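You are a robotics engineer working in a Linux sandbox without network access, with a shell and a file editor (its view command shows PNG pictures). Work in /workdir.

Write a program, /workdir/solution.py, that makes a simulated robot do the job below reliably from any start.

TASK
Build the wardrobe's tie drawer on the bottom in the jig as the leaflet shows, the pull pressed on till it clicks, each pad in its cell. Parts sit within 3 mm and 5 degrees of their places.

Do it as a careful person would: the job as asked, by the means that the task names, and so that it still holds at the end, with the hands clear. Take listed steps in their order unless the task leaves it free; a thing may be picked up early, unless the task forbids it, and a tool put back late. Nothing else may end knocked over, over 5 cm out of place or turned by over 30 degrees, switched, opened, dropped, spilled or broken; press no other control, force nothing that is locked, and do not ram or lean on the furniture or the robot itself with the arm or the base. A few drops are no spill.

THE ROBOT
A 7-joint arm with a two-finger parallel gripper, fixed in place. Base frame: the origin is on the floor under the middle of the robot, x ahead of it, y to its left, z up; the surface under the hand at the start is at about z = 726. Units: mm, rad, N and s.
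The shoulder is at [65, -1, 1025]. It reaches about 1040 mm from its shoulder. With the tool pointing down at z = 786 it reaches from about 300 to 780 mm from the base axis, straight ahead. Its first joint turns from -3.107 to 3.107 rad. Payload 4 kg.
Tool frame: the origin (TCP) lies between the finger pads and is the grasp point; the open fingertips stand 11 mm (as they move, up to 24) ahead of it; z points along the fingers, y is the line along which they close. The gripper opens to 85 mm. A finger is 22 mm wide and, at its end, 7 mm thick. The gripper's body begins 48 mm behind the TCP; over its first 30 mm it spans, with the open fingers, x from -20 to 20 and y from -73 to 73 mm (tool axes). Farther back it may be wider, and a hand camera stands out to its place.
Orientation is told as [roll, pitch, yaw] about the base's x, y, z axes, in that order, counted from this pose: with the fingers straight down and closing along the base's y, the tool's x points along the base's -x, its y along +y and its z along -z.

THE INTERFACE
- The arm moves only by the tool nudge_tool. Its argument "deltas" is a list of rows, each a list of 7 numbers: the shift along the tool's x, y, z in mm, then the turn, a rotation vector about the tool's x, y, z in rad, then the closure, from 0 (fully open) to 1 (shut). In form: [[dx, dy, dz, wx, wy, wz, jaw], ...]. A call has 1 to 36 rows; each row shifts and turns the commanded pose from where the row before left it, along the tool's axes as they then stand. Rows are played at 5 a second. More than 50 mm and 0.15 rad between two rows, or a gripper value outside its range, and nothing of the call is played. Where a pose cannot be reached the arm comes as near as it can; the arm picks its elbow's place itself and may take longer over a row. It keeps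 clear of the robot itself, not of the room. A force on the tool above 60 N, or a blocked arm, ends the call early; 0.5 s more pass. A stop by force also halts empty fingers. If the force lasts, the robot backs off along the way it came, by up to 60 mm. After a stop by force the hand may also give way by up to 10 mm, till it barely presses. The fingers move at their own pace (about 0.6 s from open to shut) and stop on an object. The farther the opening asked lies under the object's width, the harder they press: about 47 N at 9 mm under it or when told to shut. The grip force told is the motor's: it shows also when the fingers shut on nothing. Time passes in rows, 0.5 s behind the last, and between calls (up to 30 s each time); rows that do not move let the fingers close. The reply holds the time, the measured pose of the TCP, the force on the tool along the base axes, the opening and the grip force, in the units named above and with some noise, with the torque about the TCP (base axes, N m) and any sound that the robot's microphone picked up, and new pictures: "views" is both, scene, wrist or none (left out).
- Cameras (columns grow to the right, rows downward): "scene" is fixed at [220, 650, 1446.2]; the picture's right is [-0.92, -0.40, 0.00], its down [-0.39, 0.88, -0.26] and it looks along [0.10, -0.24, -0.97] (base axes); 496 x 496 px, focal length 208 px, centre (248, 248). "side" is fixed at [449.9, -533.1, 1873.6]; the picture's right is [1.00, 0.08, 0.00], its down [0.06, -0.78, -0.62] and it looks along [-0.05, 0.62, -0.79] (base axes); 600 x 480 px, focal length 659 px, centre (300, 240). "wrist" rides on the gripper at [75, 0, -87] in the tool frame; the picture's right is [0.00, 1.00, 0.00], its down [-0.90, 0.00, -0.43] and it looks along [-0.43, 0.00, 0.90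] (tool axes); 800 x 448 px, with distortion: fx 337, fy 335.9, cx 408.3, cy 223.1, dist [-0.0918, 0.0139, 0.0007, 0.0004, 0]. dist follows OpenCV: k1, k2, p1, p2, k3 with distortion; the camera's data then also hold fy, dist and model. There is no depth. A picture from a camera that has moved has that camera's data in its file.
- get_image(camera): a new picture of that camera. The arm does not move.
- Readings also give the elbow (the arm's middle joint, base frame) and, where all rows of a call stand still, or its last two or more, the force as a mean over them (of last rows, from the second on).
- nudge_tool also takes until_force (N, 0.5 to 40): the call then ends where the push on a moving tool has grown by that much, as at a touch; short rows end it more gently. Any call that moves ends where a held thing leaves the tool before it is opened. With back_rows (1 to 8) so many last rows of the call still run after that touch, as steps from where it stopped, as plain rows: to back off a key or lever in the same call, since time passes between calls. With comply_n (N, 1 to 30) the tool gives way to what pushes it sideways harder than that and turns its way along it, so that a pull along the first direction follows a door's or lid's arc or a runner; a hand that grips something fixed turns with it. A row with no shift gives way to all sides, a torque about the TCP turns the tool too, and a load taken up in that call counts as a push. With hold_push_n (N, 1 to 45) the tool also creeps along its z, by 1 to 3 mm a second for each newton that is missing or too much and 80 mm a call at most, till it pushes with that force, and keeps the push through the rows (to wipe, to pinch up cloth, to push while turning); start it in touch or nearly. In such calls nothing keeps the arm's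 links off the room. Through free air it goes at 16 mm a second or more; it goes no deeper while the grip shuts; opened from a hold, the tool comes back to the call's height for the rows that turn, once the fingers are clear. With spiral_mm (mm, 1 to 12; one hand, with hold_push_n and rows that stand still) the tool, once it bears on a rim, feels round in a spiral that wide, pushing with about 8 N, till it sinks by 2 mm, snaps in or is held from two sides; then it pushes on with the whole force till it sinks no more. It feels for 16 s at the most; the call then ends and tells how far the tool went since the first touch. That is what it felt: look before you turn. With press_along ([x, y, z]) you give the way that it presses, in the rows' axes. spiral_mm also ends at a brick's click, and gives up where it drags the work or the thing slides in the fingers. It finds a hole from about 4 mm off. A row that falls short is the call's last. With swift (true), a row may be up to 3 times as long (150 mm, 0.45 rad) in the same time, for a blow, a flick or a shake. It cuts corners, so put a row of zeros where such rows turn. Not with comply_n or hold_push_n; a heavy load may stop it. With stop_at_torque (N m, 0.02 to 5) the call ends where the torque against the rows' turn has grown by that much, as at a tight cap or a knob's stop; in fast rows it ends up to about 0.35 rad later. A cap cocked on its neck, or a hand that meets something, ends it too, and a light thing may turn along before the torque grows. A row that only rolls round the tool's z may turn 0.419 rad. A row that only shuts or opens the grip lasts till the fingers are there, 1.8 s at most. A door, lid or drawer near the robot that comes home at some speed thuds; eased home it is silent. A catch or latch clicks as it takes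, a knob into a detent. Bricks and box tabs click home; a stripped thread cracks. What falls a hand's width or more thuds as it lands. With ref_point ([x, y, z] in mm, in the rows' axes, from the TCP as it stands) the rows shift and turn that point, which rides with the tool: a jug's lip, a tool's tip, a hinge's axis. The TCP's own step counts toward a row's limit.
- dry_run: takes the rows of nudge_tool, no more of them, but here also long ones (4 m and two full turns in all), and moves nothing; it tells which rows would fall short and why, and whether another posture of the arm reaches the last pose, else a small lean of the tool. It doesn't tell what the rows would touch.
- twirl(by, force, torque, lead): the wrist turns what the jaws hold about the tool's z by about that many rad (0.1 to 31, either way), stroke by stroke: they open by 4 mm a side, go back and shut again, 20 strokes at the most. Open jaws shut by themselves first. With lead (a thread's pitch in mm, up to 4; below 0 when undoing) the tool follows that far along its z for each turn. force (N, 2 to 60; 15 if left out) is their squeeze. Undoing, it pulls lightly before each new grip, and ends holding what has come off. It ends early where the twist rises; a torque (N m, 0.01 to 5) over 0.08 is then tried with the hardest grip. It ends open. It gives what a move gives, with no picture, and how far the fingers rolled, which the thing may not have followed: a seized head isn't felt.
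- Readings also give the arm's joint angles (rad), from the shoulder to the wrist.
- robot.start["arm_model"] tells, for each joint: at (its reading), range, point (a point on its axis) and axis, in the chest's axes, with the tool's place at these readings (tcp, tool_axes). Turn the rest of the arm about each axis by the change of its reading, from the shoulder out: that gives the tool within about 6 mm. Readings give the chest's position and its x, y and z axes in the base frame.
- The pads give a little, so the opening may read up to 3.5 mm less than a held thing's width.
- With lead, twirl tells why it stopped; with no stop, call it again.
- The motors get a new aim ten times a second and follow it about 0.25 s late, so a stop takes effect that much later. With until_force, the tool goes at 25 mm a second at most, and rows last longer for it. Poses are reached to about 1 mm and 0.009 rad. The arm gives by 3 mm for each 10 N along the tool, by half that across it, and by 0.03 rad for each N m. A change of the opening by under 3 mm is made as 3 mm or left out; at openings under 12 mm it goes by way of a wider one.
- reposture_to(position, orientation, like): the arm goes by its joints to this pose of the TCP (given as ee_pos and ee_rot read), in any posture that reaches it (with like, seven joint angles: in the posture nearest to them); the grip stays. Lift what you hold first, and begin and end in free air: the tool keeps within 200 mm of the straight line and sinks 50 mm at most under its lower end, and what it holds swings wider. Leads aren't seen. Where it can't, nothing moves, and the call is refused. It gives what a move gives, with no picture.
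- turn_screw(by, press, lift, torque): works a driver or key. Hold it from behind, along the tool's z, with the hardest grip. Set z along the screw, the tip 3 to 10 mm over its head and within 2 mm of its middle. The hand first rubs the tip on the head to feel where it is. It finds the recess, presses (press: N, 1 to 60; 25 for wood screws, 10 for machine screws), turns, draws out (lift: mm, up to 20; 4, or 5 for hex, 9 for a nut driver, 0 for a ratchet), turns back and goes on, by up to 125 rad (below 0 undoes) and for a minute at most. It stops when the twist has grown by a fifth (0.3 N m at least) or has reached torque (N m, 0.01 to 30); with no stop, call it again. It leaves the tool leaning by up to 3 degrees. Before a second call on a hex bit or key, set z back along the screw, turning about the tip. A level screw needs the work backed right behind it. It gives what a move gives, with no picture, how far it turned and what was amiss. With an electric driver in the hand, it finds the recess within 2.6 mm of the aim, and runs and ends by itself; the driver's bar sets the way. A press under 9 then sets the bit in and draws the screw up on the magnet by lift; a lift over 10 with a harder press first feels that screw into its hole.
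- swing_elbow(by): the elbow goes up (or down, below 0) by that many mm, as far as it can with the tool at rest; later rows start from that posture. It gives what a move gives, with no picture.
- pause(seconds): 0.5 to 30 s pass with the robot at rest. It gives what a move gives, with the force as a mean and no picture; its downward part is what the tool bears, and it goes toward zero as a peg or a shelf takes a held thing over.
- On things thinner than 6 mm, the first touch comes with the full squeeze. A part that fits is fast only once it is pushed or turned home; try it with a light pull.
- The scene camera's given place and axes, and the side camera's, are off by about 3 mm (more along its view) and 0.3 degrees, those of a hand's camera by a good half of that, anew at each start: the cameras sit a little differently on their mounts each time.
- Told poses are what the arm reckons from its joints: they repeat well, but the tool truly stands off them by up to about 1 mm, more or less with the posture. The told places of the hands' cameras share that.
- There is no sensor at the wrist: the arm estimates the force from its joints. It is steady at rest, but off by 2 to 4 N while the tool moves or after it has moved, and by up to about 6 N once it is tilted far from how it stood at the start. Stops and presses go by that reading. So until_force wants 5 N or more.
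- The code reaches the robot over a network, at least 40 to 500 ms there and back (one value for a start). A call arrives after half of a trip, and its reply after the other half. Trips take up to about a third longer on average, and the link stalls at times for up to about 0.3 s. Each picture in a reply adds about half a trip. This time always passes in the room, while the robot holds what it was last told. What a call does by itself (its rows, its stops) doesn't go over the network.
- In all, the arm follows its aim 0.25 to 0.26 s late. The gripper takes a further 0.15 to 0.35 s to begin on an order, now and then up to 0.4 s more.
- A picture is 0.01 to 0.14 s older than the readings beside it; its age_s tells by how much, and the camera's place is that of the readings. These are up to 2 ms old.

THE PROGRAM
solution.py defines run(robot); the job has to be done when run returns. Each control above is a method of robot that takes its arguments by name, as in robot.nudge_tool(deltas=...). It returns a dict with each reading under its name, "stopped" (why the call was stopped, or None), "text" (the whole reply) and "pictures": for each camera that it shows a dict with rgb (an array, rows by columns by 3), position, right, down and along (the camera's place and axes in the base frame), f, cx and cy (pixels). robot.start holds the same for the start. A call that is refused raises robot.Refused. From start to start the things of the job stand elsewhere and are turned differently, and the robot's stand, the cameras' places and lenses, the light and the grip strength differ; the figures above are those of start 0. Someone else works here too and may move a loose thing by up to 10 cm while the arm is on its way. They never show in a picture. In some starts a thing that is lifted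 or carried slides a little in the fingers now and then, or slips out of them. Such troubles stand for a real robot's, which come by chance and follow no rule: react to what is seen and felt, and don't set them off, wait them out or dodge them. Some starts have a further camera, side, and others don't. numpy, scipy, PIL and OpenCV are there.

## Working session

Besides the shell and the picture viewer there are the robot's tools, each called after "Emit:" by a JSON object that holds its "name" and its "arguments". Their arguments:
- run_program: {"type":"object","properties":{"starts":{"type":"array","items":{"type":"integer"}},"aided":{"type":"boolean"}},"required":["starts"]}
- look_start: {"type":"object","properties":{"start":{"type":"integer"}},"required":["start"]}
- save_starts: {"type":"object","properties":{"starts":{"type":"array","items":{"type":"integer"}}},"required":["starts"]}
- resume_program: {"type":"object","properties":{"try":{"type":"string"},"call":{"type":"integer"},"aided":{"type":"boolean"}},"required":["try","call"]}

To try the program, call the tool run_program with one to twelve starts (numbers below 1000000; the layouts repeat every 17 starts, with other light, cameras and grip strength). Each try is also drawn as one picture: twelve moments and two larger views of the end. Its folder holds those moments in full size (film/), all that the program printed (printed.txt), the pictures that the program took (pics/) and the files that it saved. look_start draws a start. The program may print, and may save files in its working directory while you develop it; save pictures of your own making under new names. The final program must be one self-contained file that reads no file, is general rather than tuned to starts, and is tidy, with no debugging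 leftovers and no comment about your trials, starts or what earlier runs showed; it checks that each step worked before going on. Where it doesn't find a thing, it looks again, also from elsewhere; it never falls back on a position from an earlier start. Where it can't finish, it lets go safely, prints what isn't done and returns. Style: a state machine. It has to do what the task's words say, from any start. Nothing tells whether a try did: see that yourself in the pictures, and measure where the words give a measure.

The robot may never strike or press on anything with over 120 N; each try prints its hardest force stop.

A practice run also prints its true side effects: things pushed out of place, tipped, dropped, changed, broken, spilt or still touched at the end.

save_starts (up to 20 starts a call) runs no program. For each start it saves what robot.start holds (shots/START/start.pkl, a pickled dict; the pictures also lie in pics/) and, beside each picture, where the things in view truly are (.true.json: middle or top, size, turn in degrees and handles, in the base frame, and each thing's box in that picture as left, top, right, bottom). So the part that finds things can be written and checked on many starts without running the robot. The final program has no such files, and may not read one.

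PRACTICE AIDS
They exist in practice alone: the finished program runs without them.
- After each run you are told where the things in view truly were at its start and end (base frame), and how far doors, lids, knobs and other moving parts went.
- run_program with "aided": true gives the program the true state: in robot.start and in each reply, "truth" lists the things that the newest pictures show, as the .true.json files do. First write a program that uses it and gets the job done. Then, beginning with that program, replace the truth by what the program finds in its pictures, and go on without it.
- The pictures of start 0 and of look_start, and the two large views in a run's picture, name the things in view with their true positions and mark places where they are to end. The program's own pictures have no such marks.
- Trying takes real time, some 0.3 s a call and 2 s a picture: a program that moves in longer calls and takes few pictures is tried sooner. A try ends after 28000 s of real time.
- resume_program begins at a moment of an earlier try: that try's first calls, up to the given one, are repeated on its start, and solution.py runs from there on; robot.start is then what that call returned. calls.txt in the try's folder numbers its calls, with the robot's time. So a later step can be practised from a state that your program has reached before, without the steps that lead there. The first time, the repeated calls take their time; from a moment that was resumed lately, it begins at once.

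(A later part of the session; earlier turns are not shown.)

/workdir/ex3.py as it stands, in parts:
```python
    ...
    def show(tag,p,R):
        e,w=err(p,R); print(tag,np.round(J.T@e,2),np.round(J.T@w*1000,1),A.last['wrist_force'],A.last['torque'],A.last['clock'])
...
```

Emit:
{"name": "run_program", "arguments": {"starts": [90,91,92,93,94,95,96,97,98,99,100,101], "aided": true}}

```text
start 90: the program ran to its end; ended at 453 s after 181 calls; force stops 0; side effects: none; picture: runs/023_start90/film.png
truly, at the start (base frame, mm): drawer side middle [465.0, 260.0, 755.0], turned -90.0 degrees; drawer side middle [465.0, 310.0, 755.0], turned 90.0 degrees; beech drawer back middle [462.0, 360.0, 759.0], turned -180.0 degrees; walnut drawer front middle [465.0, 410.0, 765.0], turned -180.0 degrees; long divider middle [465.0, -140.0, 753.0], turned 0.0 degrees; long divider middle [465.0, -170.0, 753.0], turned 0.0 degrees; short divider middle [465.0, -200.0, 753.0], turned 0.0 degrees; short divider middle [465.0, -230.0, 753.0], turned 0.0 degrees; short divider middle [465.0, -260.0, 753.0], turned 0.0 degrees; watch cushion middle [521.0, -380.0, 737.0], turned 104.0 degrees; watch cushion middle [659.0, -288.0, 737.0], turned 112.0 degrees; watch cushion middle [298.0, -141.0, 737.0], turned 160.0 degrees; ring pad middle [388.0, -349.0, 735.0], turned 5.0 degrees; ring pad middle [656.0, -31.0, 735.0], turned 71.0 degrees; edge pull middle [639.0, 128.0, 725.0], turned -160.0 degrees; drawer bottom middle [465.0, 55.0, 736.0], turned -90.0 degrees
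truly, at the end (base frame, mm): drawer side middle [465.0, 175.0, 761.0], turned -90.0 degrees; drawer side middle [466.0, -65.0, 761.0], turned 90.0 degrees; beech drawer back middle [463.0, 361.0, 759.0], turned -180.0 degrees; walnut drawer front middle [467.0, 411.0, 765.0], turned -180.0 degrees; long divider middle [466.0, -140.0, 753.0], turned 0.0 degrees; long divider middle [466.0, -172.0, 753.0], turned 0.0 degrees; short divider middle [465.0, -202.0, 753.0], turned 0.0 degrees; short divider middle [465.0, -230.0, 753.0], turned 0.0 degrees; short divider middle [465.0, -260.0, 753.0], turned 0.0 degrees; watch cushion middle [521.0, -380.0, 737.0], turned 104.0 degrees; watch cushion middle [659.0, -288.0, 737.0], turned 112.0 degrees; watch cushion middle [298.0, -141.0, 737.0], turned 160.0 degrees; ring pad middle [388.0, -349.0, 735.0], turned 5.0 degrees; ring pad middle [656.0, -31.0, 735.0], turned 71.0 degrees; edge pull middle [639.0, 128.0, 725.0], turned -160.0 degrees; drawer bottom middle [465.0, 55.0, 736.0], turned -90.0 degrees
front: the hand was stopped on its way (stopped in row 1: the held thing left the tool; the commanded pose is now the measured one)
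front: the hand was stopped on its way (stopped in row 14: the held thing left the tool; the commanded pose is now the measured one)
front: the fingers did not get it
front: it does not stand anywhere
Not done: front, back, near long divider, far long divider, left short divider, middle short divider, right short divider, pull, left watch cushion, middle watch cushion, right watch cushion, near ring pad, far ring pad

start 91: the program ran to its end; ended at 834 s after 382 calls; force stops 0; side effects: none; picture: runs/023_start91/film.png
truly, at the start (base frame, mm): drawer side middle [251.0, 477.0, 755.0], turned -45.0 degrees; drawer side middle [216.0, 513.0, 755.0], turned 135.0 degrees; beech drawer back middle [180.0, 548.0, 759.0], turned -135.0 degrees; walnut drawer front middle [145.0, 583.0, 765.0], turned -135.0 degrees; long divider middle [534.0, 194.0, 753.0], turned 45.0 degrees; long divider middle [555.0, 173.0, 753.0], turned 45.0 degrees; short divider middle [576.0, 152.0, 753.0], turned 45.0 degrees; short divider middle [598.0, 131.0, 753.0], turned 45.0 degrees; short divider middle [619.0, 110.0, 753.0], turned 45.0 degrees; watch cushion middle [630.0, -3.0, 737.0], turned 13.0 degrees; watch cushion middle [691.0, -73.0, 737.0], turned -144.0 degrees; watch cushion middle [505.0, 8.0, 737.0], turned 114.0 degrees; ring pad middle [738.0, 11.0, 735.0], turned -175.0 degrees; ring pad middle [790.0, 94.0, 735.0], turned -124.0 degrees; edge pull middle [686.0, 311.0, 725.0], turned -75.0 degrees; drawer bottom middle [396.0, 332.0, 736.0], turned -45.0 degrees
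truly, at the end (base frame, mm): drawer side middle [311.0, 417.0, 761.0], turned -45.0 degrees; drawer side middle [481.0, 248.0, 761.0], turned 135.0 degrees; beech drawer back middle [464.0, 401.0, 765.0], turned 135.0 degrees; walnut drawer front middle [328.0, 264.0, 771.0], turned -45.0 degrees; long divider middle [374.0, 310.0, 759.0], turned -45.0 degrees; long divider middle [418.0, 354.0, 759.0], turned -45.0 degrees; short divider middle [355.0, 374.0, 759.0], turned 45.0 degrees; short divider middle [396.0, 332.0, 759.0], turned 45.0 degrees; short divider middle [438.0, 291.0, 759.0], turned 45.0 degrees; watch cushion middle [630.0, -3.0, 737.0], turned 13.0 degrees; watch cushion middle [691.0, -73.0, 737.0], turned -144.0 degrees; watch cushion middle [505.0, 8.0, 737.0], turned 114.0 degrees; ring pad middle [738.0, 11.0, 735.0], turned -175.0 degrees; ring pad middle [790.0, 94.0, 735.0], turned -124.0 degrees; edge pull middle [542.0, 264.0, 765.0], turned -93.0 degrees; drawer bottom middle [396.0, 333.0, 736.0], turned -45.0 degrees
truly, parts that move: fittings box right front ear turns from 90 (shut) to 0 (open) degrees: -0 at the start, -0 to -0 on the way, -0 at the end; fittings box inner wall turns from 90 (shut) to 0 (open) degrees: 0 at the start, 0 to 0 on the way, 0 at the end
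pull: the hand was stopped on its way (forced: the held thing left the tool)
pull: it does not stand anywhere
pull: it does not stand anywhere
pull: it does not stand anywhere
Not done: pull, left watch cushion, middle watch cushion, right watch cushion, near ring pad, far ring pad

start 92: the program ran to its end; ended at 750 s after 403 calls; force stops 0; side effects: none; picture: runs/023_start92/film.png
truly, at the start (base frame, mm): drawer side middle [251.0, 548.0, 755.0], turned -45.0 degrees; drawer side middle [216.0, 583.0, 755.0], turned 135.0 degrees; beech drawer back middle [180.0, 619.0, 759.0], turned -135.0 degrees; walnut drawer front middle [145.0, 654.0, 765.0], turned -135.0 degrees; long divider middle [534.0, 265.0, 753.0], turned 45.0 degrees; long divider middle [555.0, 244.0, 753.0], turned 45.0 degrees; short divider middle [576.0, 223.0, 753.0], turned 45.0 degrees; short divider middle [598.0, 202.0, 753.0], turned 45.0 degrees; short divider middle [619.0, 180.0, 753.0], turned 45.0 degrees; watch cushion middle [659.0, 115.0, 737.0], turned 135.0 degrees; watch cushion middle [569.0, 43.0, 737.0], turned 174.0 degrees; watch cushion middle [673.0, 377.0, 737.0], turned -24.0 degrees; ring pad middle [773.0, 193.0, 735.0], turned 44.0 degrees; ring pad middle [796.0, 388.0, 735.0], turned 13.0 degrees; edge pull middle [446.0, 594.0, 725.0], turned 7.0 degrees; shelf pin pack middle [728.0, -71.0, 733.0], turned 41.0 degrees
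truly, at the end (base frame, mm): drawer side middle [312.0, 488.0, 761.0], turned -45.0 degrees; drawer side middle [481.0, 318.0, 761.0], turned 135.0 degrees; beech drawer back middle [465.0, 471.0, 765.0], turned 135.0 degrees; walnut drawer front middle [328.0, 335.0, 771.0], turned -45.0 degrees; long divider middle [375.0, 382.0, 759.0], turned 135.0 degrees; long divider middle [419.0, 425.0, 759.0], turned 135.0 degrees; short divider middle [356.0, 445.0, 759.0], turned 45.0 degrees; short divider middle [397.0, 404.0, 759.0], turned 45.0 degrees; short divider middle [439.0, 362.0, 759.0], turned 45.0 degrees; watch cushion middle [659.0, 115.0, 737.0], turned 135.0 degrees; watch cushion middle [569.0, 43.0, 737.0], turned 174.0 degrees; watch cushion middle [673.0, 377.0, 737.0], turned -24.0 degrees; ring pad middle [773.0, 193.0, 735.0], turned 44.0 degrees; ring pad middle [796.0, 388.0, 735.0], turned 13.0 degrees; edge pull middle [198.0, 603.0, 731.0], turned 90.0 degrees; drawer bottom middle [396.0, 403.0, 736.0], turned -45.0 degrees
pull: the hand was stopped on its way (forced: the held thing left the tool)
pull: the fingers did not get it
Not done: pull, left watch cushion, middle watch cushion, right watch cushion, near ring pad, far ring pad

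start 93: the program ran to its end; ended at 838 s after 458 calls; force stops 0; side effects: none; picture: runs/023_start93/film.png
truly, at the start (base frame, mm): drawer side middle [415.0, 210.0, 755.0], turned -90.0 degrees; drawer side middle [415.0, 260.0, 755.0], turned 90.0 degrees; beech drawer back middle [415.0, 310.0, 759.0], turned -180.0 degrees; walnut drawer front middle [415.0, 360.0, 765.0], turned -180.0 degrees; long divider middle [415.0, -190.0, 753.0], turned 0.0 degrees; long divider middle [415.0, -220.0, 753.0], turned 0.0 degrees; short divider middle [415.0, -250.0, 753.0], turned 0.0 degrees; short divider middle [415.0, -280.0, 753.0], turned 0.0 degrees; short divider middle [415.0, -310.0, 753.0], turned 0.0 degrees; watch cushion middle [300.0, -417.0, 737.0], turned 37.0 degrees; watch cushion middle [253.0, -122.0, 737.0], turned -40.0 degrees; watch cushion middle [408.0, -428.0, 737.0], turned 81.0 degrees; ring pad middle [579.0, -431.0, 735.0], turned 154.0 degrees; ring pad middle [593.0, 72.0, 735.0], turned 74.0 degrees; edge pull middle [572.0, -295.0, 725.0], turned 46.0 degrees; white plug middle [466.0, 518.0, 726.0], turned -90.0 degrees
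truly, at the end (base frame, mm): drawer side middle [415.0, 125.0, 761.0], turned -90.0 degrees; drawer side middle [415.0, -115.0, 761.0], turned 90.0 degrees; beech drawer back middle [511.0, 5.0, 765.0], turned 90.0 degrees; walnut drawer front middle [319.0, 4.0, 771.0], turned -90.0 degrees; long divider middle [384.0, 5.0, 759.0], turned 90.0 degrees; long divider middle [446.0, 5.0, 759.0], turned 90.0 degrees; short divider middle [415.0, 63.0, 759.0], turned 0.0 degrees; short divider middle [415.0, 5.0, 759.0], turned 0.0 degrees; short divider middle [415.0, -54.0, 759.0], turned 0.0 degrees; watch cushion middle [353.0, 34.0, 758.0], turned 89.0 degrees; watch cushion middle [353.0, -24.0, 758.0], turned 0.0 degrees; watch cushion middle [354.0, 93.0, 758.0], turned 90.0 degrees; ring pad middle [477.0, -83.0, 756.0], turned -90.0 degrees; ring pad middle [416.0, -83.0, 756.0], turned -90.0 degrees; edge pull middle [310.0, 4.0, 796.0], turned -90.0 degrees; drawer bottom middle [415.0, 5.0, 736.0], turned -90.0 degrees
pull: the hand was stopped on its way (forced: the held thing left the tool)
left watch cushion: the hand was stopped on its way (forced: the held thing left the tool)
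The drawer is built.

start 94: the program ran to its end; ended at 1071 s after 523 calls; force stops 0; side effects: none; picture: runs/023_start94/film.png
truly, at the start (base frame, mm): drawer side middle [465.0, 310.0, 755.0], turned -90.0 degrees; drawer side middle [465.0, 360.0, 755.0], turned 90.0 degrees; beech drawer back middle [518.0, 275.0, 744.0], turned -2.0 degrees; walnut drawer front middle [465.0, 460.0, 765.0], turned -180.0 degrees; long divider middle [465.0, -90.0, 753.0], turned 0.0 degrees; long divider middle [465.0, -120.0, 753.0], turned 0.0 degrees; short divider middle [465.0, -150.0, 753.0], turned 0.0 degrees; short divider middle [465.0, -180.0, 753.0], turned 0.0 degrees; short divider middle [465.0, -210.0, 753.0], turned 0.0 degrees; watch cushion middle [357.0, -315.0, 737.0], turned -82.0 degrees; watch cushion middle [473.0, -333.0, 737.0], turned -176.0 degrees; watch cushion middle [625.0, -179.0, 737.0], turned -170.0 degrees; ring pad middle [611.0, -355.0, 735.0], turned 154.0 degrees; ring pad middle [643.0, 27.0, 735.0], turned 63.0 degrees; edge pull middle [635.0, 183.0, 725.0], turned 75.0 degrees; drawer bottom middle [465.0, 105.0, 736.0], turned -90.0 degrees
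truly, at the end (base frame, mm): drawer side middle [465.0, 225.0, 761.0], turned -90.0 degrees; drawer side middle [466.0, -15.0, 761.0], turned 90.0 degrees; beech drawer back middle [562.0, 106.0, 765.0], turned 90.0 degrees; walnut drawer front middle [369.0, 105.0, 771.0], turned -90.0 degrees; long divider middle [434.0, 105.0, 759.0], turned 90.0 degrees; long divider middle [496.0, 105.0, 759.0], turned 90.0 degrees; short divider middle [465.0, 164.0, 759.0], turned 0.0 degrees; short divider middle [466.0, 105.0, 759.0], turned 0.0 degrees; short divider middle [466.0, 46.0, 759.0], turned 0.0 degrees; watch cushion middle [403.0, 75.0, 758.0], turned 0.0 degrees; watch cushion middle [404.0, 134.0, 758.0], turned 180.0 degrees; watch cushion middle [403.0, 193.0, 758.0], turned -180.0 degrees; ring pad middle [465.0, 18.0, 756.0], turned -90.0 degrees; ring pad middle [527.0, 17.0, 756.0], turned 90.0 degrees; edge pull middle [360.0, 105.0, 796.0], turned -90.0 degrees; drawer bottom middle [465.0, 105.0, 736.0], turned -90.0 degrees
pull: the hand was stopped on its way (forced: the held thing left the tool)
left watch cushion: the hand was stopped on its way (forced: the held thing left the tool)
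middle watch cushion: the hand was stopped on its way (forced: the held thing left the tool)
right watch cushion: the hand was stopped on its way (forced: the held thing left the tool)
near ring pad: the hand was stopped on its way (forced: the held thing left the tool)
The drawer is built.

start 95: the program ran to its end; ended at 853 s after 510 calls; force stops 0; side effects: none; picture: runs/023_start95/film.png
truly, at the start (base frame, mm): drawer side middle [415.0, 260.0, 755.0], turned -90.0 degrees; drawer side middle [415.0, 310.0, 755.0], turned 90.0 degrees; beech drawer back middle [415.0, 360.0, 759.0], turned -180.0 degrees; walnut drawer front middle [415.0, 410.0, 765.0], turned -180.0 degrees; long divider middle [415.0, -140.0, 753.0], turned 0.0 degrees; long divider middle [415.0, -170.0, 753.0], turned 0.0 degrees; short divider middle [415.0, -200.0, 753.0], turned 0.0 degrees; short divider middle [415.0, -230.0, 753.0], turned 0.0 degrees; short divider middle [415.0, -260.0, 753.0], turned 0.0 degrees; watch cushion middle [392.0, -405.0, 737.0], turned -85.0 degrees; watch cushion middle [291.0, -326.0, 737.0], turned -122.0 degrees; watch cushion middle [693.0, -178.0, 737.0], turned -15.0 degrees; ring pad middle [507.0, -340.0, 735.0], turned -138.0 degrees; ring pad middle [590.0, -147.0, 735.0], turned -51.0 degrees; edge pull middle [583.0, 278.0, 725.0], turned -140.0 degrees; green wax tin middle [430.0, -510.0, 732.0], turned -90.0 degrees
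truly, at the end (base frame, mm): drawer side middle [416.0, 175.0, 761.0], turned -90.0 degrees; drawer side middle [415.0, -65.0, 761.0], turned 90.0 degrees; beech drawer back middle [512.0, 55.0, 765.0], turned 90.0 degrees; walnut drawer front middle [319.0, 56.0, 771.0], turned -90.0 degrees; long divider middle [385.0, 56.0, 759.0], turned 90.0 degrees; long divider middle [447.0, 55.0, 759.0], turned 90.0 degrees; short divider middle [416.0, 114.0, 759.0], turned 0.0 degrees; short divider middle [416.0, 55.0, 759.0], turned 0.0 degrees; short divider middle [416.0, -3.0, 759.0], turned 0.0 degrees; watch cushion middle [352.0, 84.0, 758.0], turned 0.0 degrees; watch cushion middle [353.0, 26.0, 758.0], turned -89.0 degrees; watch cushion middle [353.0, 143.0, 758.0], turned 91.0 degrees; ring pad middle [414.0, -33.0, 756.0], turned -90.0 degrees; ring pad middle [477.0, -32.0, 756.0], turned -90.0 degrees; edge pull middle [310.0, 56.0, 796.0], turned -90.0 degrees; drawer bottom middle [415.0, 55.0, 736.0], turned -90.0 degrees
pull: the hand was stopped on its way (forced: the held thing left the tool)
middle watch cushion: the hand was stopped on its way (forced: the held thing left the tool)
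right watch cushion: the hand was stopped on its way (forced: the held thing left the tool)
near ring pad: the hand was stopped on its way (forced: the held thing left the tool)
The drawer is built.

start 96: the program ran to its end; ended at 974 s after 546 calls; force stops 0; side effects: none; picture: runs/023_start96/film.png
truly, at the start (base frame, mm): drawer side middle [145.0, 583.0, 755.0], turned -45.0 degrees; drawer side middle [110.0, 619.0, 755.0], turned 135.0 degrees; beech drawer back middle [74.0, 654.0, 759.0], turned -135.0 degrees; walnut drawer front middle [39.0, 689.0, 765.0], turned -135.0 degrees; long divider middle [428.0, 301.0, 753.0], turned 45.0 degrees; long divider middle [449.0, 279.0, 753.0], turned 45.0 degrees; short divider middle [470.0, 258.0, 753.0], turned 45.0 degrees; short divider middle [491.0, 237.0, 753.0], turned 45.0 degrees; short divider middle [513.0, 216.0, 753.0], turned 45.0 degrees; watch cushion middle [479.0, 65.0, 737.0], turned -141.0 degrees; watch cushion middle [553.0, 167.0, 737.0], turned 96.0 degrees; watch cushion middle [626.0, 355.0, 737.0], turned -42.0 degrees; ring pad middle [590.0, 33.0, 735.0], turned 140.0 degrees; ring pad middle [280.0, 675.0, 735.0], turned -127.0 degrees; edge pull middle [407.0, 565.0, 725.0], turned 81.0 degrees; shelf pin pack middle [622.0, -35.0, 733.0], turned 41.0 degrees
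truly, at the end (base frame, mm): drawer side middle [204.0, 523.0, 761.0], turned -45.0 degrees; drawer side middle [375.0, 354.0, 761.0], turned 135.0 degrees; beech drawer back middle [358.0, 507.0, 765.0], turned 135.0 degrees; walnut drawer front middle [222.0, 370.0, 771.0], turned -45.0 degrees; long divider middle [268.0, 417.0, 759.0], turned 135.0 degrees; long divider middle [311.0, 461.0, 759.0], turned 135.0 degrees; short divider middle [248.0, 479.0, 759.0], turned 45.0 degrees; short divider middle [289.0, 439.0, 759.0], turned 45.0 degrees; short divider middle [331.0, 397.0, 759.0], turned 45.0 degrees; watch cushion middle [266.0, 374.0, 758.0], turned -135.0 degrees; watch cushion middle [226.0, 415.0, 758.0], turned 135.0 degrees; watch cushion middle [184.0, 457.0, 758.0], turned -46.0 degrees; ring pad middle [396.0, 419.0, 756.0], turned 135.0 degrees; ring pad middle [352.0, 377.0, 756.0], turned -44.0 degrees; edge pull middle [215.0, 364.0, 796.0], turned -45.0 degrees; drawer bottom middle [290.0, 438.0, 736.0], turned -45.0 degrees
pull: the hand was stopped on its way (forced: the held thing left the tool)
middle watch cushion: the hand was stopped on its way (forced: the held thing left the tool)
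right watch cushion: the hand was stopped on its way (forced: the held thing left the tool)
right watch cushion: the fingers did not get it
near ring pad: the fingers did not get it
near ring pad: the hand was stopped on its way (forced: the held thing left the tool)
near ring pad: the fingers did not get it
The drawer is built.

start 97: the program ran to its end; ended at 961 s after 482 calls; force stops 0; side effects: none; picture: runs/023_start97/film.png
truly, at the start (base frame, mm): drawer side middle [415.0, 260.0, 755.0], turned -90.0 degrees; drawer side middle [415.0, 310.0, 755.0], turned 90.0 degrees; beech drawer back middle [510.0, 447.0, 744.0], turned 5.0 degrees; walnut drawer front middle [415.0, 410.0, 765.0], turned -180.0 degrees; long divider middle [415.0, -140.0, 753.0], turned 0.0 degrees; long divider middle [415.0, -170.0, 753.0], turned 0.0 degrees; short divider middle [415.0, -200.0, 753.0], turned 0.0 degrees; short divider middle [415.0, -230.0, 753.0], turned 0.0 degrees; short divider middle [415.0, -260.0, 753.0], turned 0.0 degrees; watch cushion middle [274.0, -235.0, 737.0], turned -100.0 degrees; watch cushion middle [405.0, -350.0, 737.0], turned -83.0 degrees; watch cushion middle [507.0, -383.0, 737.0], turned 11.0 degrees; ring pad middle [681.0, -219.0, 735.0], turned -110.0 degrees; ring pad middle [584.0, 71.0, 735.0], turned -31.0 degrees; edge pull middle [563.0, 266.0, 725.0], turned 126.0 degrees; drawer bottom middle [415.0, 55.0, 736.0], turned -90.0 degrees
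truly, at the end (base frame, mm): drawer side middle [415.0, 176.0, 761.0], turned -90.0 degrees; drawer side middle [416.0, -65.0, 761.0], turned 90.0 degrees; beech drawer back middle [512.0, 56.0, 765.0], turned 90.0 degrees; walnut drawer front middle [319.0, 55.0, 771.0], turned -90.0 degrees; long divider middle [385.0, 56.0, 759.0], turned 90.0 degrees; long divider middle [447.0, 56.0, 759.0], turned 90.0 degrees; short divider middle [416.0, 114.0, 759.0], turned 0.0 degrees; short divider middle [416.0, 56.0, 759.0], turned 0.0 degrees; short divider middle [416.0, -3.0, 759.0], turned 0.0 degrees; watch cushion middle [353.0, 26.0, 758.0], turned -90.0 degrees; watch cushion middle [353.0, 84.0, 758.0], turned 0.0 degrees; watch cushion middle [354.0, 142.0, 758.0], turned 90.0 degrees; ring pad middle [477.0, -33.0, 756.0], turned -90.0 degrees; ring pad middle [414.0, -33.0, 756.0], turned -90.0 degrees; edge pull middle [310.0, 55.0, 796.0], turned -90.0 degrees; drawer bottom middle [415.0, 55.0, 736.0], turned -90.0 degrees
pull: the hand was stopped on its way (forced: the held thing left the tool)
left watch cushion: the hand was stopped on its way (forced: the held thing left the tool)
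right watch cushion: the hand was stopped on its way (forced: the held thing left the tool)
near ring pad: the hand was stopped on its way (forced: the held thing left the tool)
The drawer is built.

start 98: the program ran to its end; ended at 1102 s after 507 calls; force stops 0; side effects: none; picture: runs/023_start98/film.png
truly, at the start (base frame, mm): drawer side middle [465.0, 210.0, 755.0], turned -90.0 degrees; drawer side middle [465.0, 260.0, 755.0], turned 90.0 degrees; beech drawer back middle [465.0, 310.0, 759.0], turned -180.0 degrees; walnut drawer front middle [465.0, 360.0, 765.0], turned -180.0 degrees; long divider middle [465.0, -190.0, 753.0], turned 0.0 degrees; long divider middle [465.0, -220.0, 753.0], turned 0.0 degrees; short divider middle [465.0, -250.0, 753.0], turned 0.0 degrees; short divider middle [465.0, -280.0, 753.0], turned 0.0 degrees; short divider middle [465.0, -310.0, 753.0], turned 0.0 degrees; watch cushion middle [518.0, -488.0, 737.0], turned -9.0 degrees; watch cushion middle [634.0, -294.0, 737.0], turned 91.0 degrees; watch cushion middle [355.0, -382.0, 737.0], turned -137.0 degrees; ring pad middle [754.0, -272.0, 735.0], turned 17.0 degrees; ring pad middle [655.0, -180.0, 735.0], turned -109.0 degrees; edge pull middle [645.0, 41.0, 725.0], turned -98.0 degrees; drawer bottom middle [465.0, 5.0, 736.0], turned -90.0 degrees
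truly, at the end (base frame, mm): drawer side middle [465.0, 125.0, 761.0], turned -90.0 degrees; drawer side middle [465.0, -115.0, 761.0], turned 90.0 degrees; beech drawer back middle [561.0, 5.0, 765.0], turned 90.0 degrees; walnut drawer front middle [369.0, 5.0, 771.0], turned -90.0 degrees; long divider middle [434.0, 5.0, 759.0], turned 90.0 degrees; long divider middle [496.0, 5.0, 759.0], turned 90.0 degrees; short divider middle [465.0, 64.0, 759.0], turned 0.0 degrees; short divider middle [465.0, 5.0, 759.0], turned 0.0 degrees; short divider middle [465.0, -54.0, 759.0], turned 0.0 degrees; watch cushion middle [401.0, -24.0, 766.0], turned 0.0 degrees; watch cushion middle [403.0, 92.0, 758.0], turned 90.0 degrees; watch cushion middle [403.0, 36.0, 758.0], turned -90.0 degrees; ring pad middle [527.0, -83.0, 756.0], turned 89.0 degrees; ring pad middle [465.0, -83.0, 756.0], turned -90.0 degrees; edge pull middle [360.0, 5.0, 796.0], turned -90.0 degrees; drawer bottom middle [465.0, 5.0, 736.0], turned -90.0 degrees
pull: the hand was stopped on its way (forced: the held thing left the tool)
middle watch cushion: the hand was stopped on its way (forced: the held thing left the tool)
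right watch cushion: the hand was stopped on its way (forced: the held thing left the tool)
near ring pad: the hand was stopped on its way (forced: the held thing left the tool)
far ring pad: the hand was stopped on its way (forced: the held thing left the tool)
The drawer is built.

start 99: the program ran to its end; ended at 1242 s after 585 calls; force stops 0; side effects: none; picture: runs/023_start99/film.png
truly, at the start (base frame, mm): drawer side middle [286.0, 513.0, 755.0], turned -45.0 degrees; drawer side middle [251.0, 548.0, 755.0], turned 135.0 degrees; beech drawer back middle [216.0, 583.0, 759.0], turned -135.0 degrees; walnut drawer front middle [180.0, 619.0, 765.0], turned -135.0 degrees; long divider middle [569.0, 230.0, 753.0], turned 45.0 degrees; long divider middle [590.0, 209.0, 753.0], turned 45.0 degrees; short divider middle [612.0, 187.0, 753.0], turned 45.0 degrees; short divider middle [633.0, 166.0, 753.0], turned 45.0 degrees; short divider middle [654.0, 145.0, 753.0], turned 45.0 degrees; watch cushion middle [761.0, 144.0, 737.0], turned 1.0 degrees; watch cushion middle [610.0, -5.0, 737.0], turned 84.0 degrees; watch cushion middle [821.0, 370.0, 737.0], turned 173.0 degrees; ring pad middle [779.0, 22.0, 735.0], turned -75.0 degrees; ring pad middle [596.0, 443.0, 735.0], turned 90.0 degrees; edge pull middle [372.0, 643.0, 725.0], turned -13.0 degrees; drawer bottom middle [431.0, 368.0, 736.0], turned -45.0 degrees
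truly, at the end (base frame, mm): drawer side middle [377.0, 393.0, 775.0], turned -40.0 degrees; drawer side middle [562.0, 239.0, 786.0], turned 140.0 degrees; beech drawer back middle [531.0, 390.0, 769.0], turned 140.0 degrees; walnut drawer front middle [409.0, 244.0, 806.0], turned -40.0 degrees; long divider middle [451.0, 286.0, 767.0], turned -41.0 degrees; long divider middle [487.0, 338.0, 759.0], turned -40.0 degrees; short divider middle [425.0, 354.0, 785.0], turned 50.0 degrees; short divider middle [224.0, 618.0, 729.0], turned 118.0 degrees; short divider middle [513.0, 277.0, 774.0], turned 50.0 degrees; watch cushion middle [765.0, 144.0, 737.0], turned -178.0 degrees; watch cushion middle [610.0, -5.0, 737.0], turned 84.0 degrees; watch cushion middle [354.0, 318.0, 759.0], turned -40.0 degrees; ring pad middle [779.0, 22.0, 735.0], turned -75.0 degrees; ring pad middle [596.0, 443.0, 735.0], turned 90.0 degrees; edge pull middle [406.0, 240.0, 831.0], turned -40.0 degrees; drawer bottom middle [431.0, 367.0, 736.0], turned -45.0 degrees
pull: the fingers did not get it
pull: the hand was stopped on its way (forced: the held thing left the tool)
middle watch cushion: the hand was stopped on its way (forced: the held thing left the tool)
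middle watch cushion: the fingers did not get it
middle watch cushion: it does not enter its cell
middle watch cushion: it does not enter its cell
middle watch cushion: it does not enter its cell
middle watch cushion: it does not enter its cell
Not done: middle watch cushion, right watch cushion, near ring pad, far ring pad

start 100: the program ran to its end; ended at 876 s after 490 calls; force stops 0; side effects: none; picture: runs/023_start100/film.png
truly, at the start (base frame, mm): drawer side middle [180.0, 619.0, 755.0], turned -45.0 degrees; drawer side middle [145.0, 654.0, 755.0], turned 135.0 degrees; beech drawer back middle [110.0, 689.0, 759.0], turned -135.0 degrees; walnut drawer front middle [74.0, 725.0, 765.0], turned -135.0 degrees; long divider middle [463.0, 336.0, 753.0], turned 45.0 degrees; long divider middle [484.0, 315.0, 753.0], turned 45.0 degrees; short divider middle [506.0, 293.0, 753.0], turned 45.0 degrees; short divider middle [527.0, 272.0, 753.0], turned 45.0 degrees; short divider middle [548.0, 251.0, 753.0], turned 45.0 degrees; watch cushion middle [423.0, 170.0, 737.0], turned -9.0 degrees; watch cushion middle [680.0, 314.0, 737.0], turned -154.0 degrees; watch cushion middle [735.0, 507.0, 737.0], turned 43.0 degrees; ring pad middle [672.0, 205.0, 735.0], turned -78.0 degrees; ring pad middle [565.0, 477.0, 735.0], turned -67.0 degrees; edge pull middle [374.0, 677.0, 725.0], turned -47.0 degrees; drawer bottom middle [325.0, 474.0, 736.0], turned -45.0 degrees
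truly, at the end (base frame, mm): drawer side middle [240.0, 559.0, 761.0], turned -45.0 degrees; drawer side middle [410.0, 389.0, 761.0], turned 135.0 degrees; beech drawer back middle [394.0, 542.0, 765.0], turned 135.0 degrees; walnut drawer front middle [258.0, 406.0, 771.0], turned -45.0 degrees; long divider middle [304.0, 452.0, 759.0], turned 135.0 degrees; long divider middle [347.0, 496.0, 759.0], turned 135.0 degrees; short divider middle [284.0, 515.0, 759.0], turned 45.0 degrees; short divider middle [325.0, 474.0, 759.0], turned 45.0 degrees; short divider middle [367.0, 433.0, 759.0], turned 45.0 degrees; watch cushion middle [303.0, 409.0, 758.0], turned 46.0 degrees; watch cushion middle [260.0, 451.0, 758.0], turned -135.0 degrees; watch cushion middle [219.0, 491.0, 758.0], turned 45.0 degrees; ring pad middle [432.0, 457.0, 756.0], turned -44.0 degrees; ring pad middle [388.0, 411.0, 756.0], turned -44.0 degrees; edge pull middle [252.0, 400.0, 796.0], turned -45.0 degrees; drawer bottom middle [325.0, 474.0, 736.0], turned -45.0 degrees
pull: the hand was stopped on its way (forced: the held thing left the tool)
left watch cushion: the hand was stopped on its way (forced: the held thing left the tool)
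middle watch cushion: the hand was stopped on its way (forced: the held thing left the tool)
right watch cushion: the hand was stopped on its way (forced: the held thing left the tool)
far ring pad: the hand was stopped on its way (forced: the held thing left the tool)
The drawer is built.

start 101: the program ran to its end; ended at 1122 s after 475 calls; force stops 0; side effects: none; picture: runs/023_start101/film.png
truly, at the start (base frame, mm): drawer side middle [180.0, 619.0, 755.0], turned -45.0 degrees; drawer side middle [145.0, 654.0, 755.0], turned 135.0 degrees; beech drawer back middle [5.0, 786.0, 744.0], turned 72.0 degrees; walnut drawer front middle [74.0, 725.0, 765.0], turned -135.0 degrees; long divider middle [463.0, 336.0, 753.0], turned 45.0 degrees; long divider middle [484.0, 315.0, 753.0], turned 45.0 degrees; short divider middle [506.0, 293.0, 753.0], turned 45.0 degrees; short divider middle [527.0, 272.0, 753.0], turned 45.0 degrees; short divider middle [548.0, 251.0, 753.0], turned 45.0 degrees; watch cushion middle [685.0, 308.0, 737.0], turned -60.0 degrees; watch cushion middle [643.0, 221.0, 737.0], turned 124.0 degrees; watch cushion middle [643.0, 420.0, 737.0], turned -136.0 degrees; ring pad middle [576.0, 160.0, 735.0], turned -138.0 degrees; ring pad middle [313.0, 248.0, 735.0], turned 155.0 degrees; edge pull middle [393.0, 675.0, 725.0], turned -21.0 degrees; shelf pin pack middle [658.0, 0.0, 733.0], turned 41.0 degrees
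truly, at the end (base frame, mm): drawer side middle [241.0, 558.0, 761.0], turned -45.0 degrees; drawer side middle [410.0, 388.0, 761.0], turned 135.0 degrees; beech drawer back middle [394.0, 542.0, 765.0], turned 135.0 degrees; walnut drawer front middle [257.0, 405.0, 771.0], turned -45.0 degrees; long divider middle [303.0, 452.0, 759.0], turned 135.0 degrees; long divider middle [347.0, 495.0, 759.0], turned 135.0 degrees; short divider middle [284.0, 515.0, 759.0], turned 45.0 degrees; short divider middle [325.0, 473.0, 759.0], turned 45.0 degrees; short divider middle [367.0, 432.0, 759.0], turned 45.0 degrees; watch cushion middle [685.0, 308.0, 737.0], turned -60.0 degrees; watch cushion middle [643.0, 221.0, 737.0], turned 124.0 degrees; watch cushion middle [643.0, 420.0, 737.0], turned -136.0 degrees; ring pad middle [576.0, 160.0, 735.0], turned -138.0 degrees; ring pad middle [313.0, 248.0, 735.0], turned 155.0 degrees; edge pull middle [379.0, 734.0, 725.0], turned -52.0 degrees; drawer bottom middle [326.0, 473.0, 736.0], turned -45.0 degrees
truly, parts that move: fittings box inner wall turns from 90 (shut) to 0 (open) degrees: 0 at the start, 0 to 0 on the way, 0 at the end
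pull: the hand was stopped on its way (forced: the held thing left the tool)
pull: it does not stand anywhere
pull: it does not stand anywhere
pull: it does not stand anywhere
Not done: pull, left watch cushion, middle watch cushion, right watch cushion, near ring pad, far ring pad
```

```bash
cd /workdir; cp -r src src_023 2>/dev/null; python sc.py 023; cat > tmp/show.sh <<'E'
#!/bin/bash
# show.sh RUN PATTERN N : the notes from PATTERN on, without the looking round
awk "/$2/{f=1} f" runs/$1/notes.txt | sed 's/off \[[^]]*\]//; s/M \[[^]]*\]//; s/J \[[^]]*\]//; s/  */ /g; s/stopped in row/stop/' | cut -c1-140 | awk '/## find_fallen/{s=1} /^FALLEN/{s=0} /## search/{s=1; print} /^TROUBLE|## approach/{s=0} !s' | grep -v "^HOME.*\[0. 0.\]" | head -$3
E
chmod +x tmp/show.sh; tmp/show.sh 023_start90 "## next_part front" 95
```

```text
90 jig(0.4 0.2 -0.2) | fr:-356.0 98.0 -6.0 -90.0° | ba:-306.0 -98.0 -6.0 90.0° | nldi:195.0 32.0 -6.0 -90.0° | fldi:195.0 -30.0 -6.0 -90.0° | lsdi:315.5 -0.0 -6.0 0.0° | msdi:257.0 -0.0 -6.0 0.0° | rsdi:198.5 -0.0 -6.0 0.0° | pu:-73.0 278.8 -70.0 -70.0° | lwcu:283.7 -105.0 -21.0 -20.0° | mwcu:225.2 -105.0 -21.0 -20.0° | rwcu:166.7 -105.0 -21.0 -20.0° | nrpa:-1.7 191.0 -21.0 -19.0° | frpa:-1.7 129.0 -21.0 -19.0°
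91 jig(-0.3 0.5 -0.0) | pu:152.0 159.2 6.0 -48.0° | lwcu:394.6 -90.7 -21.0 -21.0° | mwcu:336.1 -90.7 -21.0 -21.0° | rwcu:277.6 -90.7 -21.0 -21.0° | nrpa:359.8 109.6 -21.0 11.0° | frpa:359.8 47.6 -21.0 11.0°
92 jig(-0.1 -0.0 0.0) | pu:-281.4 106.2 -64.0 135.0° | lwcu:302.0 239.5 -21.0 21.0° | mwcu:243.5 239.5 -21.0 21.0° | rwcu:185.0 239.5 -21.0 21.0° | nrpa:205.7 272.2 -21.0 -32.0° | frpa:205.7 210.2 -21.0 -32.0°
93 jig(-0.2 -0.0 0.1)
94 jig(0.0 0.2 -0.2)
95 jig(0.4 0.8 -0.0)
96 jig(0.3 0.1 0.1)
97 jig(0.5 -0.3 -0.0)
98 jig(-0.1 -0.1 -0.1) | rwcu:-0.3 -2.0 20.0 0.0°
99 jig(0.4 -0.9 -0.0) | lsi:63.4 -19.8 25.0 5.0° | rsi:63.1 2.1 42.0 5.0° | fr:71.4 -6.5 36.0 5.0° | ba:54.4 -9.0 7.0 5.0° | nldi:71.4 -12.1 22.0 4.0° | fldi:60.1 -11.9 0.0 5.0° | lsdi:63.4 -13.4 49.0 5.0° | msdi:4.9 -13.4 49.0 5.0° | rsdi:63.1 -5.7 30.0 5.0° | pu:72.1 -2.7 39.0 5.0° | lwcu:68.0 -27.1 2.0 5.0° | mwcu:9.5 -27.1 2.0 5.0° | rwcu:-49.0 -27.1 2.0 5.0° | nrpa:-24.8 170.4 -21.0 -45.0° | frpa:-24.8 108.4 -21.0 -45.0°
100 jig(-0.7 0.0 -0.1)
101 jig(1.4 0.6 -0.1) | pu:-147.1 326.8 -70.0 -7.0° | lwcu:349.4 248.7 -21.0 -1.0° | mwcu:290.9 248.7 -21.0 -1.0° | rwcu:232.4 248.7 -21.0 -1.0° | nrpa:62.2 -168.3 -21.0 20.0° | frpa:62.2 -230.3 -21.0 20.0°
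## next_part front
## approach front
grips [2.6, 8.6, 9.5, 9.6, 15.5] (-355.00 0.00 54.00 | 0.00 0.00 -90.00)
 t=104.5 [-354.9 -0.3 116.5] yaw -90.2 [-0.1 0. ] F [-1. 1. -0.] op 25.7 0.1 
 view 16
measure [('(-1.15 -0.10 -0.03 | 0.00 0.00 0.00)', array([0.95, 0.96])), ('(-1.30 -0.10 0.14 | 0.00 -0.00 180.00)', array([0.48, 0.9 ]))]
## grasp front
 t=106.0 [-354.9 1. 86.5] yaw -90.2 [-0.2 0. ] F [ 1. 1. -0.] op 25.7 0.0 
 t=108.0 [-354.8 1.1 56. ] yaw -90.2 [-0.2 0.1] F [-0. 2. 0.] op 25.7 0.1 {'until_force': 10} 
 t=109.7 [-354.8 1.2 56.5] yaw -90.2 [-0.2 0.1] F [-0. 1. 1.] op 12.1 37.6 
 t=110.7 [-354.8 1.2 56.5] yaw -90.2 [-0.1 0.1] F [-0. 2. 2.] op 12.1 36.3 
 view 17
gripped (-0.33 -0.07 -0.19 | 0.00 0.00 0.12) [0.85 0.65]
follow (0.32 -0.02 -0.65 | 0.00 -0.36 0.05) 1.63
held (-0.24 -0.07 -0.23 | -0.00 0.11 0.12)
 t=112.4 [-354.8 1.1 81.8] yaw -90.1 [-0.1 0.1] F [-0. 0. 0.] op 12.4 0.1 
## check_grip front
mates [[0.0, 0.0, 0.0], [0.0, 0.0, 0.0]]
 t=113.4 [-354.8 0.8 88.8] yaw -90.2 [-0.2 0.1] F [ 0. 0. -1.] op 0.0 26.3 stop 1: the held thing left the tool; the commande stopped in row
TROUBLE the hand was stopped on its way (stop 1: the held thing left the tool; the commanded pose is now the measured one)
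## recover front
 t=114.6 [-354.9 0.9 88.8] yaw -90.2 [-0.1 0.1] F [-0. 0. -1.] op 0.0 25.6 
DROP (-355.01 1.18 86.08 | -0.09 0.09 -90.04)
 t=116.4 [-354.9 0.9 88.8] yaw -90.2 [-0.1 0.1] F [-0. 0. -1.] op 5.9 0.0 
 t=117.6 [-354.8 0.7 119. ] yaw -90.2 [-0.1 0.1] F [ 0. -0. 0.] op 5.9 0.1 
## approach front
grips [2.6, 8.6, 9.5, 9.6, 15.5] (-355.10 1.15 53.97 | 0.00 0.00 -90.00)
 t=119.7 [-354.9 0.8 116.9] yaw -90.2 [-0.1 0.1] F [ 0. -0. 1.] op 24.8 0.0 
 view 18
measure [('(-8.75 -0.37 -0.14 | -0.00 0.00 -0.06)', array([0.06, 0.52])), ('(-8.81 -0.32 -0.13 | 0.00 0.00 179.96)', array([0.06, 0.46]))]
FALLEN [-355. 1. 0.]
candidate 1.28 (-311.08 -2.55 34.75 | -43.31 43.99 -82.04)
## salvage front
SALVAGE 1.1 60 76 (-311.08 -2.55 34.75 | -43.31 43.99 -82.04) (-344.94 -17.31 31.13 | 108.25 107.49 32.86) [15. 30. 16.]
 t=141.3 [-378.9 -16.5 80.6] yaw -90.4 [ -0.1 -34.2] F [-2. 0. -0.] op 76.3 0.1 
 t=144.9 [-345.1 -16.6 32.4] yaw -90.4 [ -0.1 -34.2] F [-1. -0. 2.] op 76.3 1.0 {'until_force': 7} stop 12: the force on the tool changed by
 t=146.5 [-348.3 -17.2 36.9] yaw -90.4 [ -0.1 -34.1] F [-0. -1. 0.] op 76.3 0.1 
 t=148.8 [-349.4 -17. 36.6] yaw -90.3 [ -0.1 -33.8] F [-3. -2. 1.] op 57.7 35.7 
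 t=151.4 [-348.3 -16.5 72.1] yaw -90.3 [ -0.2 -33.9] F [-0. 0. -2.] op 57.7 36.0 
 t=153.4 [-348.5 -16.9 125.5] yaw -90.3 [ -0.2 -33.9] F [ 0. -0. -2.] op 57.7 35.9 
## set_down front
 t=157.3 [235.4 -15.6 111.9] yaw -89.8 [-0.3 -3.1] F [-1. 1. -0.] op 3.1 0.0 stop 14: the held thing left the tool; the command heard:thud s
TROUBLE the hand was stopped on its way (stop 14: the held thing left the tool; the commanded pose is now the measured one)
## recover front
 t=158.3 [235.4 -15.1 112. ] yaw -89.9 [-0.3 -3.2] F [-1. 1. -0.] op 0.0 28.5 
DROP (266.62 -0.46 90.75 | -66.84 66.90 -70.52)
 t=159.7 [235.4 -15.1 112. ] yaw -89.9 [-0.3 -3.2] F [-0. 1. -0.] op 5.9 0.1 
 t=160.9 [233.4 -16. 141.7] yaw -89.8 [-0.3 -3.2] F [ 0. 2. -1.] op 5.9 0.0 
FALLEN [267. -0. 0.]
candidate 1.02 (266.08 -2.00 36.96 | -69.47 69.25 -69.71)
## salvage front
SALVAGE -10.9 60 76 (266.08 -2.00 36.96 | -69.47 69.25 -69.71) (236.08 -1.90 50.96 | -127.50 -127.06 0.00) [ 0. 30. 14.]
 t=181.2 [235.6 -2.5 110.3] yaw -90.3 [-0.1 0. ] F [1. 1. 0.] op 76.3 0.0 
 t=184.4 [235.7 -2.7 50.5] yaw -90.5 [0. 0.1] F [ 0. 2. -0.] op 76.3 0.1 {'until_force': 7} 
 t=190.2 [235. -1.8 50.6] yaw -90.4 [0.1 0.2] F [-2. 1. -0.] op 17.7 36.9 
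 t=192.1 [235.9 -2.6 50.6] yaw -90.2 [0.1 0.1] F [ 0. 1. -0.] op 76.0 0.1 
TROUBLE the fingers did not get it
## recover front
 t=193.1 [235.9 -2.6 50.7] yaw -90.2 [0.2 0.1] F [ 0. 1. -0.] op 76.0 0.0 
 t=194.5 [235.9 -2.6 50.7] yaw -90.2 [0.2 0.1] F [ 0. 1. -0.] op 82.2 0.1 
 t=195.7 [235.9 -2.1 80.8] yaw -90.2 [0.2 0.1] F [-0. 1. -1.] op 82.2 0.1 
FALLEN [266. -2. 0.]
candidate 1.6 (240.85 1.24 60.78 | 0.17 0.17 -90.05)
## salvage front
SALVAGE -29.0 12 29 (240.85 1.24 60.78 | 0.17 0.17 -90.05) (240.85 1.21 67.28 | -127.23 -127.11 -0.24) [0. 0. 6.]
 t=216.9 [240.1 0.7 126.5] yaw -90.2 [0. 0.] F [0. 2. 0.] op 29.1 0.1 
 t=220.2 [240.4 0.6 67. ] yaw -90.3 [0. 0.] F [-0. 1. 0.] op 29.1 0.1 {'until_force': 7} 
 t=221.6 [240.4 0.7 67.3] yaw -90.3 [ 0.1 -0. ] F [0. 1. 1.] op 12.1 36.8 
 t=224.2 [240.1 1.2 103.4] yaw -90.3 [ 0.1 -0. ] F [ 1. 0. -2.] op 12.1 37.3 
 t=226.0 [240.9 1. 150.9] yaw -90.3 [0. 0.] F [-1. 1. -3.] op 12.1 37.2 
## put_back front
 t=227.1 [240.9 1. 150.6] yaw -90.3 [0. 0.] F [-1. 1. -3.] op 12.1 36.8 
 t=231.6 [-356.1 0.5 101. ] yaw -89.9 [-0.2 0.4] F [-0. 1. -1.] op 12.1 37.0 
 t=234.4 [-355.6 0.6 67.1] yaw -89.9 [-0.2 0.4] F [-1. 0. 1.] op 12.1 36.5 {'until_force': 8} stop 10: the force on the tool changed by as m
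 t=236.0 [-355.7 0.8 67. ] yaw -89.9 [-0.2 0.4] F [ 1. -1. 7.] op 12.1 36.4 
 t=237.0 [-355.6 0.7 67.1] yaw -89.9 [-0.2 0.4] F [-1. 0. 1.] op 12.1 36.5 
 t=240.3 [-356.1 1.7 66.9] yaw -90.3 [0. 0.1] F [-0. 1. 3.] op 12.1 36.9 
 t=241.7 [-356. 1.3 66.9] yaw -90.3 [0. 0.] F [-1. -0. 0.] op 12.1 36.9 {'until_force': 8} stop 3: the force on the tool changed by as much 
 t=243.3 [-355.7 0.5 66.8] yaw -90.4 [ 0.1 -0. ] F [ 1. -2. 8.] op 12.1 37.0 
 t=244.3 [-355.6 0.3 66.8] yaw -90.3 [ 0.1 -0. ] F [-1. -1. -0.] op 12.1 36.5 
 t=247.6 [-355.3 0.6 64.4] yaw -90.2 [-0. -0.2] F [ 2. 1. -2.] op 12.1 36.9 
 t=249.1 [-356.2 1.2 62.2] yaw -90.0 [-0.2 -0. ] F [ 0. -0. 1.] op 12.1 37.1 {'until_force': 8} stop 3: the force on the tool changed by as 
 t=250.7 [-356.1 1. 62.2] yaw -90.0 [-0.2 -0. ] F [ 1. -2. 6.] op 12.1 36.7 
 t=251.8 [-356. 0.9 62.2] yaw -90.0 [-0.3 0.1] F [-1. -0. -0.] op 12.1 37.2 
 t=253.3 [-356. 0.9 62.2] yaw -90.0 [-0.3 -0. ] F [-1. 0. -0.] op 25.7 0.0 
 t=254.5 [-355.5 0.1 92.4] yaw -90.0 [-0.2 0.1] F [ 0. 1. -1.] op 25.7 0.1 
## approach front
grips [2.6, 8.6, 9.5, 9.6, 15.5] (-355.00 0.00 54.00 | 0.00 0.00 -90.00)
 t=256.1 [-355.4 0.7 116.7] yaw -90.0 [-0.2 0.1] F [-0. 1. -2.] op 25.7 0.1 
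 view 31
measure [('(-1.02 1.34 -2.22 | -0.00 0.00 0.33)', array([0.34, 0.35])), ('(-1.14 1.40 -2.09 | -0.00 -0.00 -179.66)', array([0.1 , 0.35]))]
## search front
TROUBLE it does not stand anywhere
## recover front
 t=338.1 [-428.3 39.2 158.9] yaw -43.0 [17. 18.3] F [ 0. 0. -1.] op 85.2 0.1 
```

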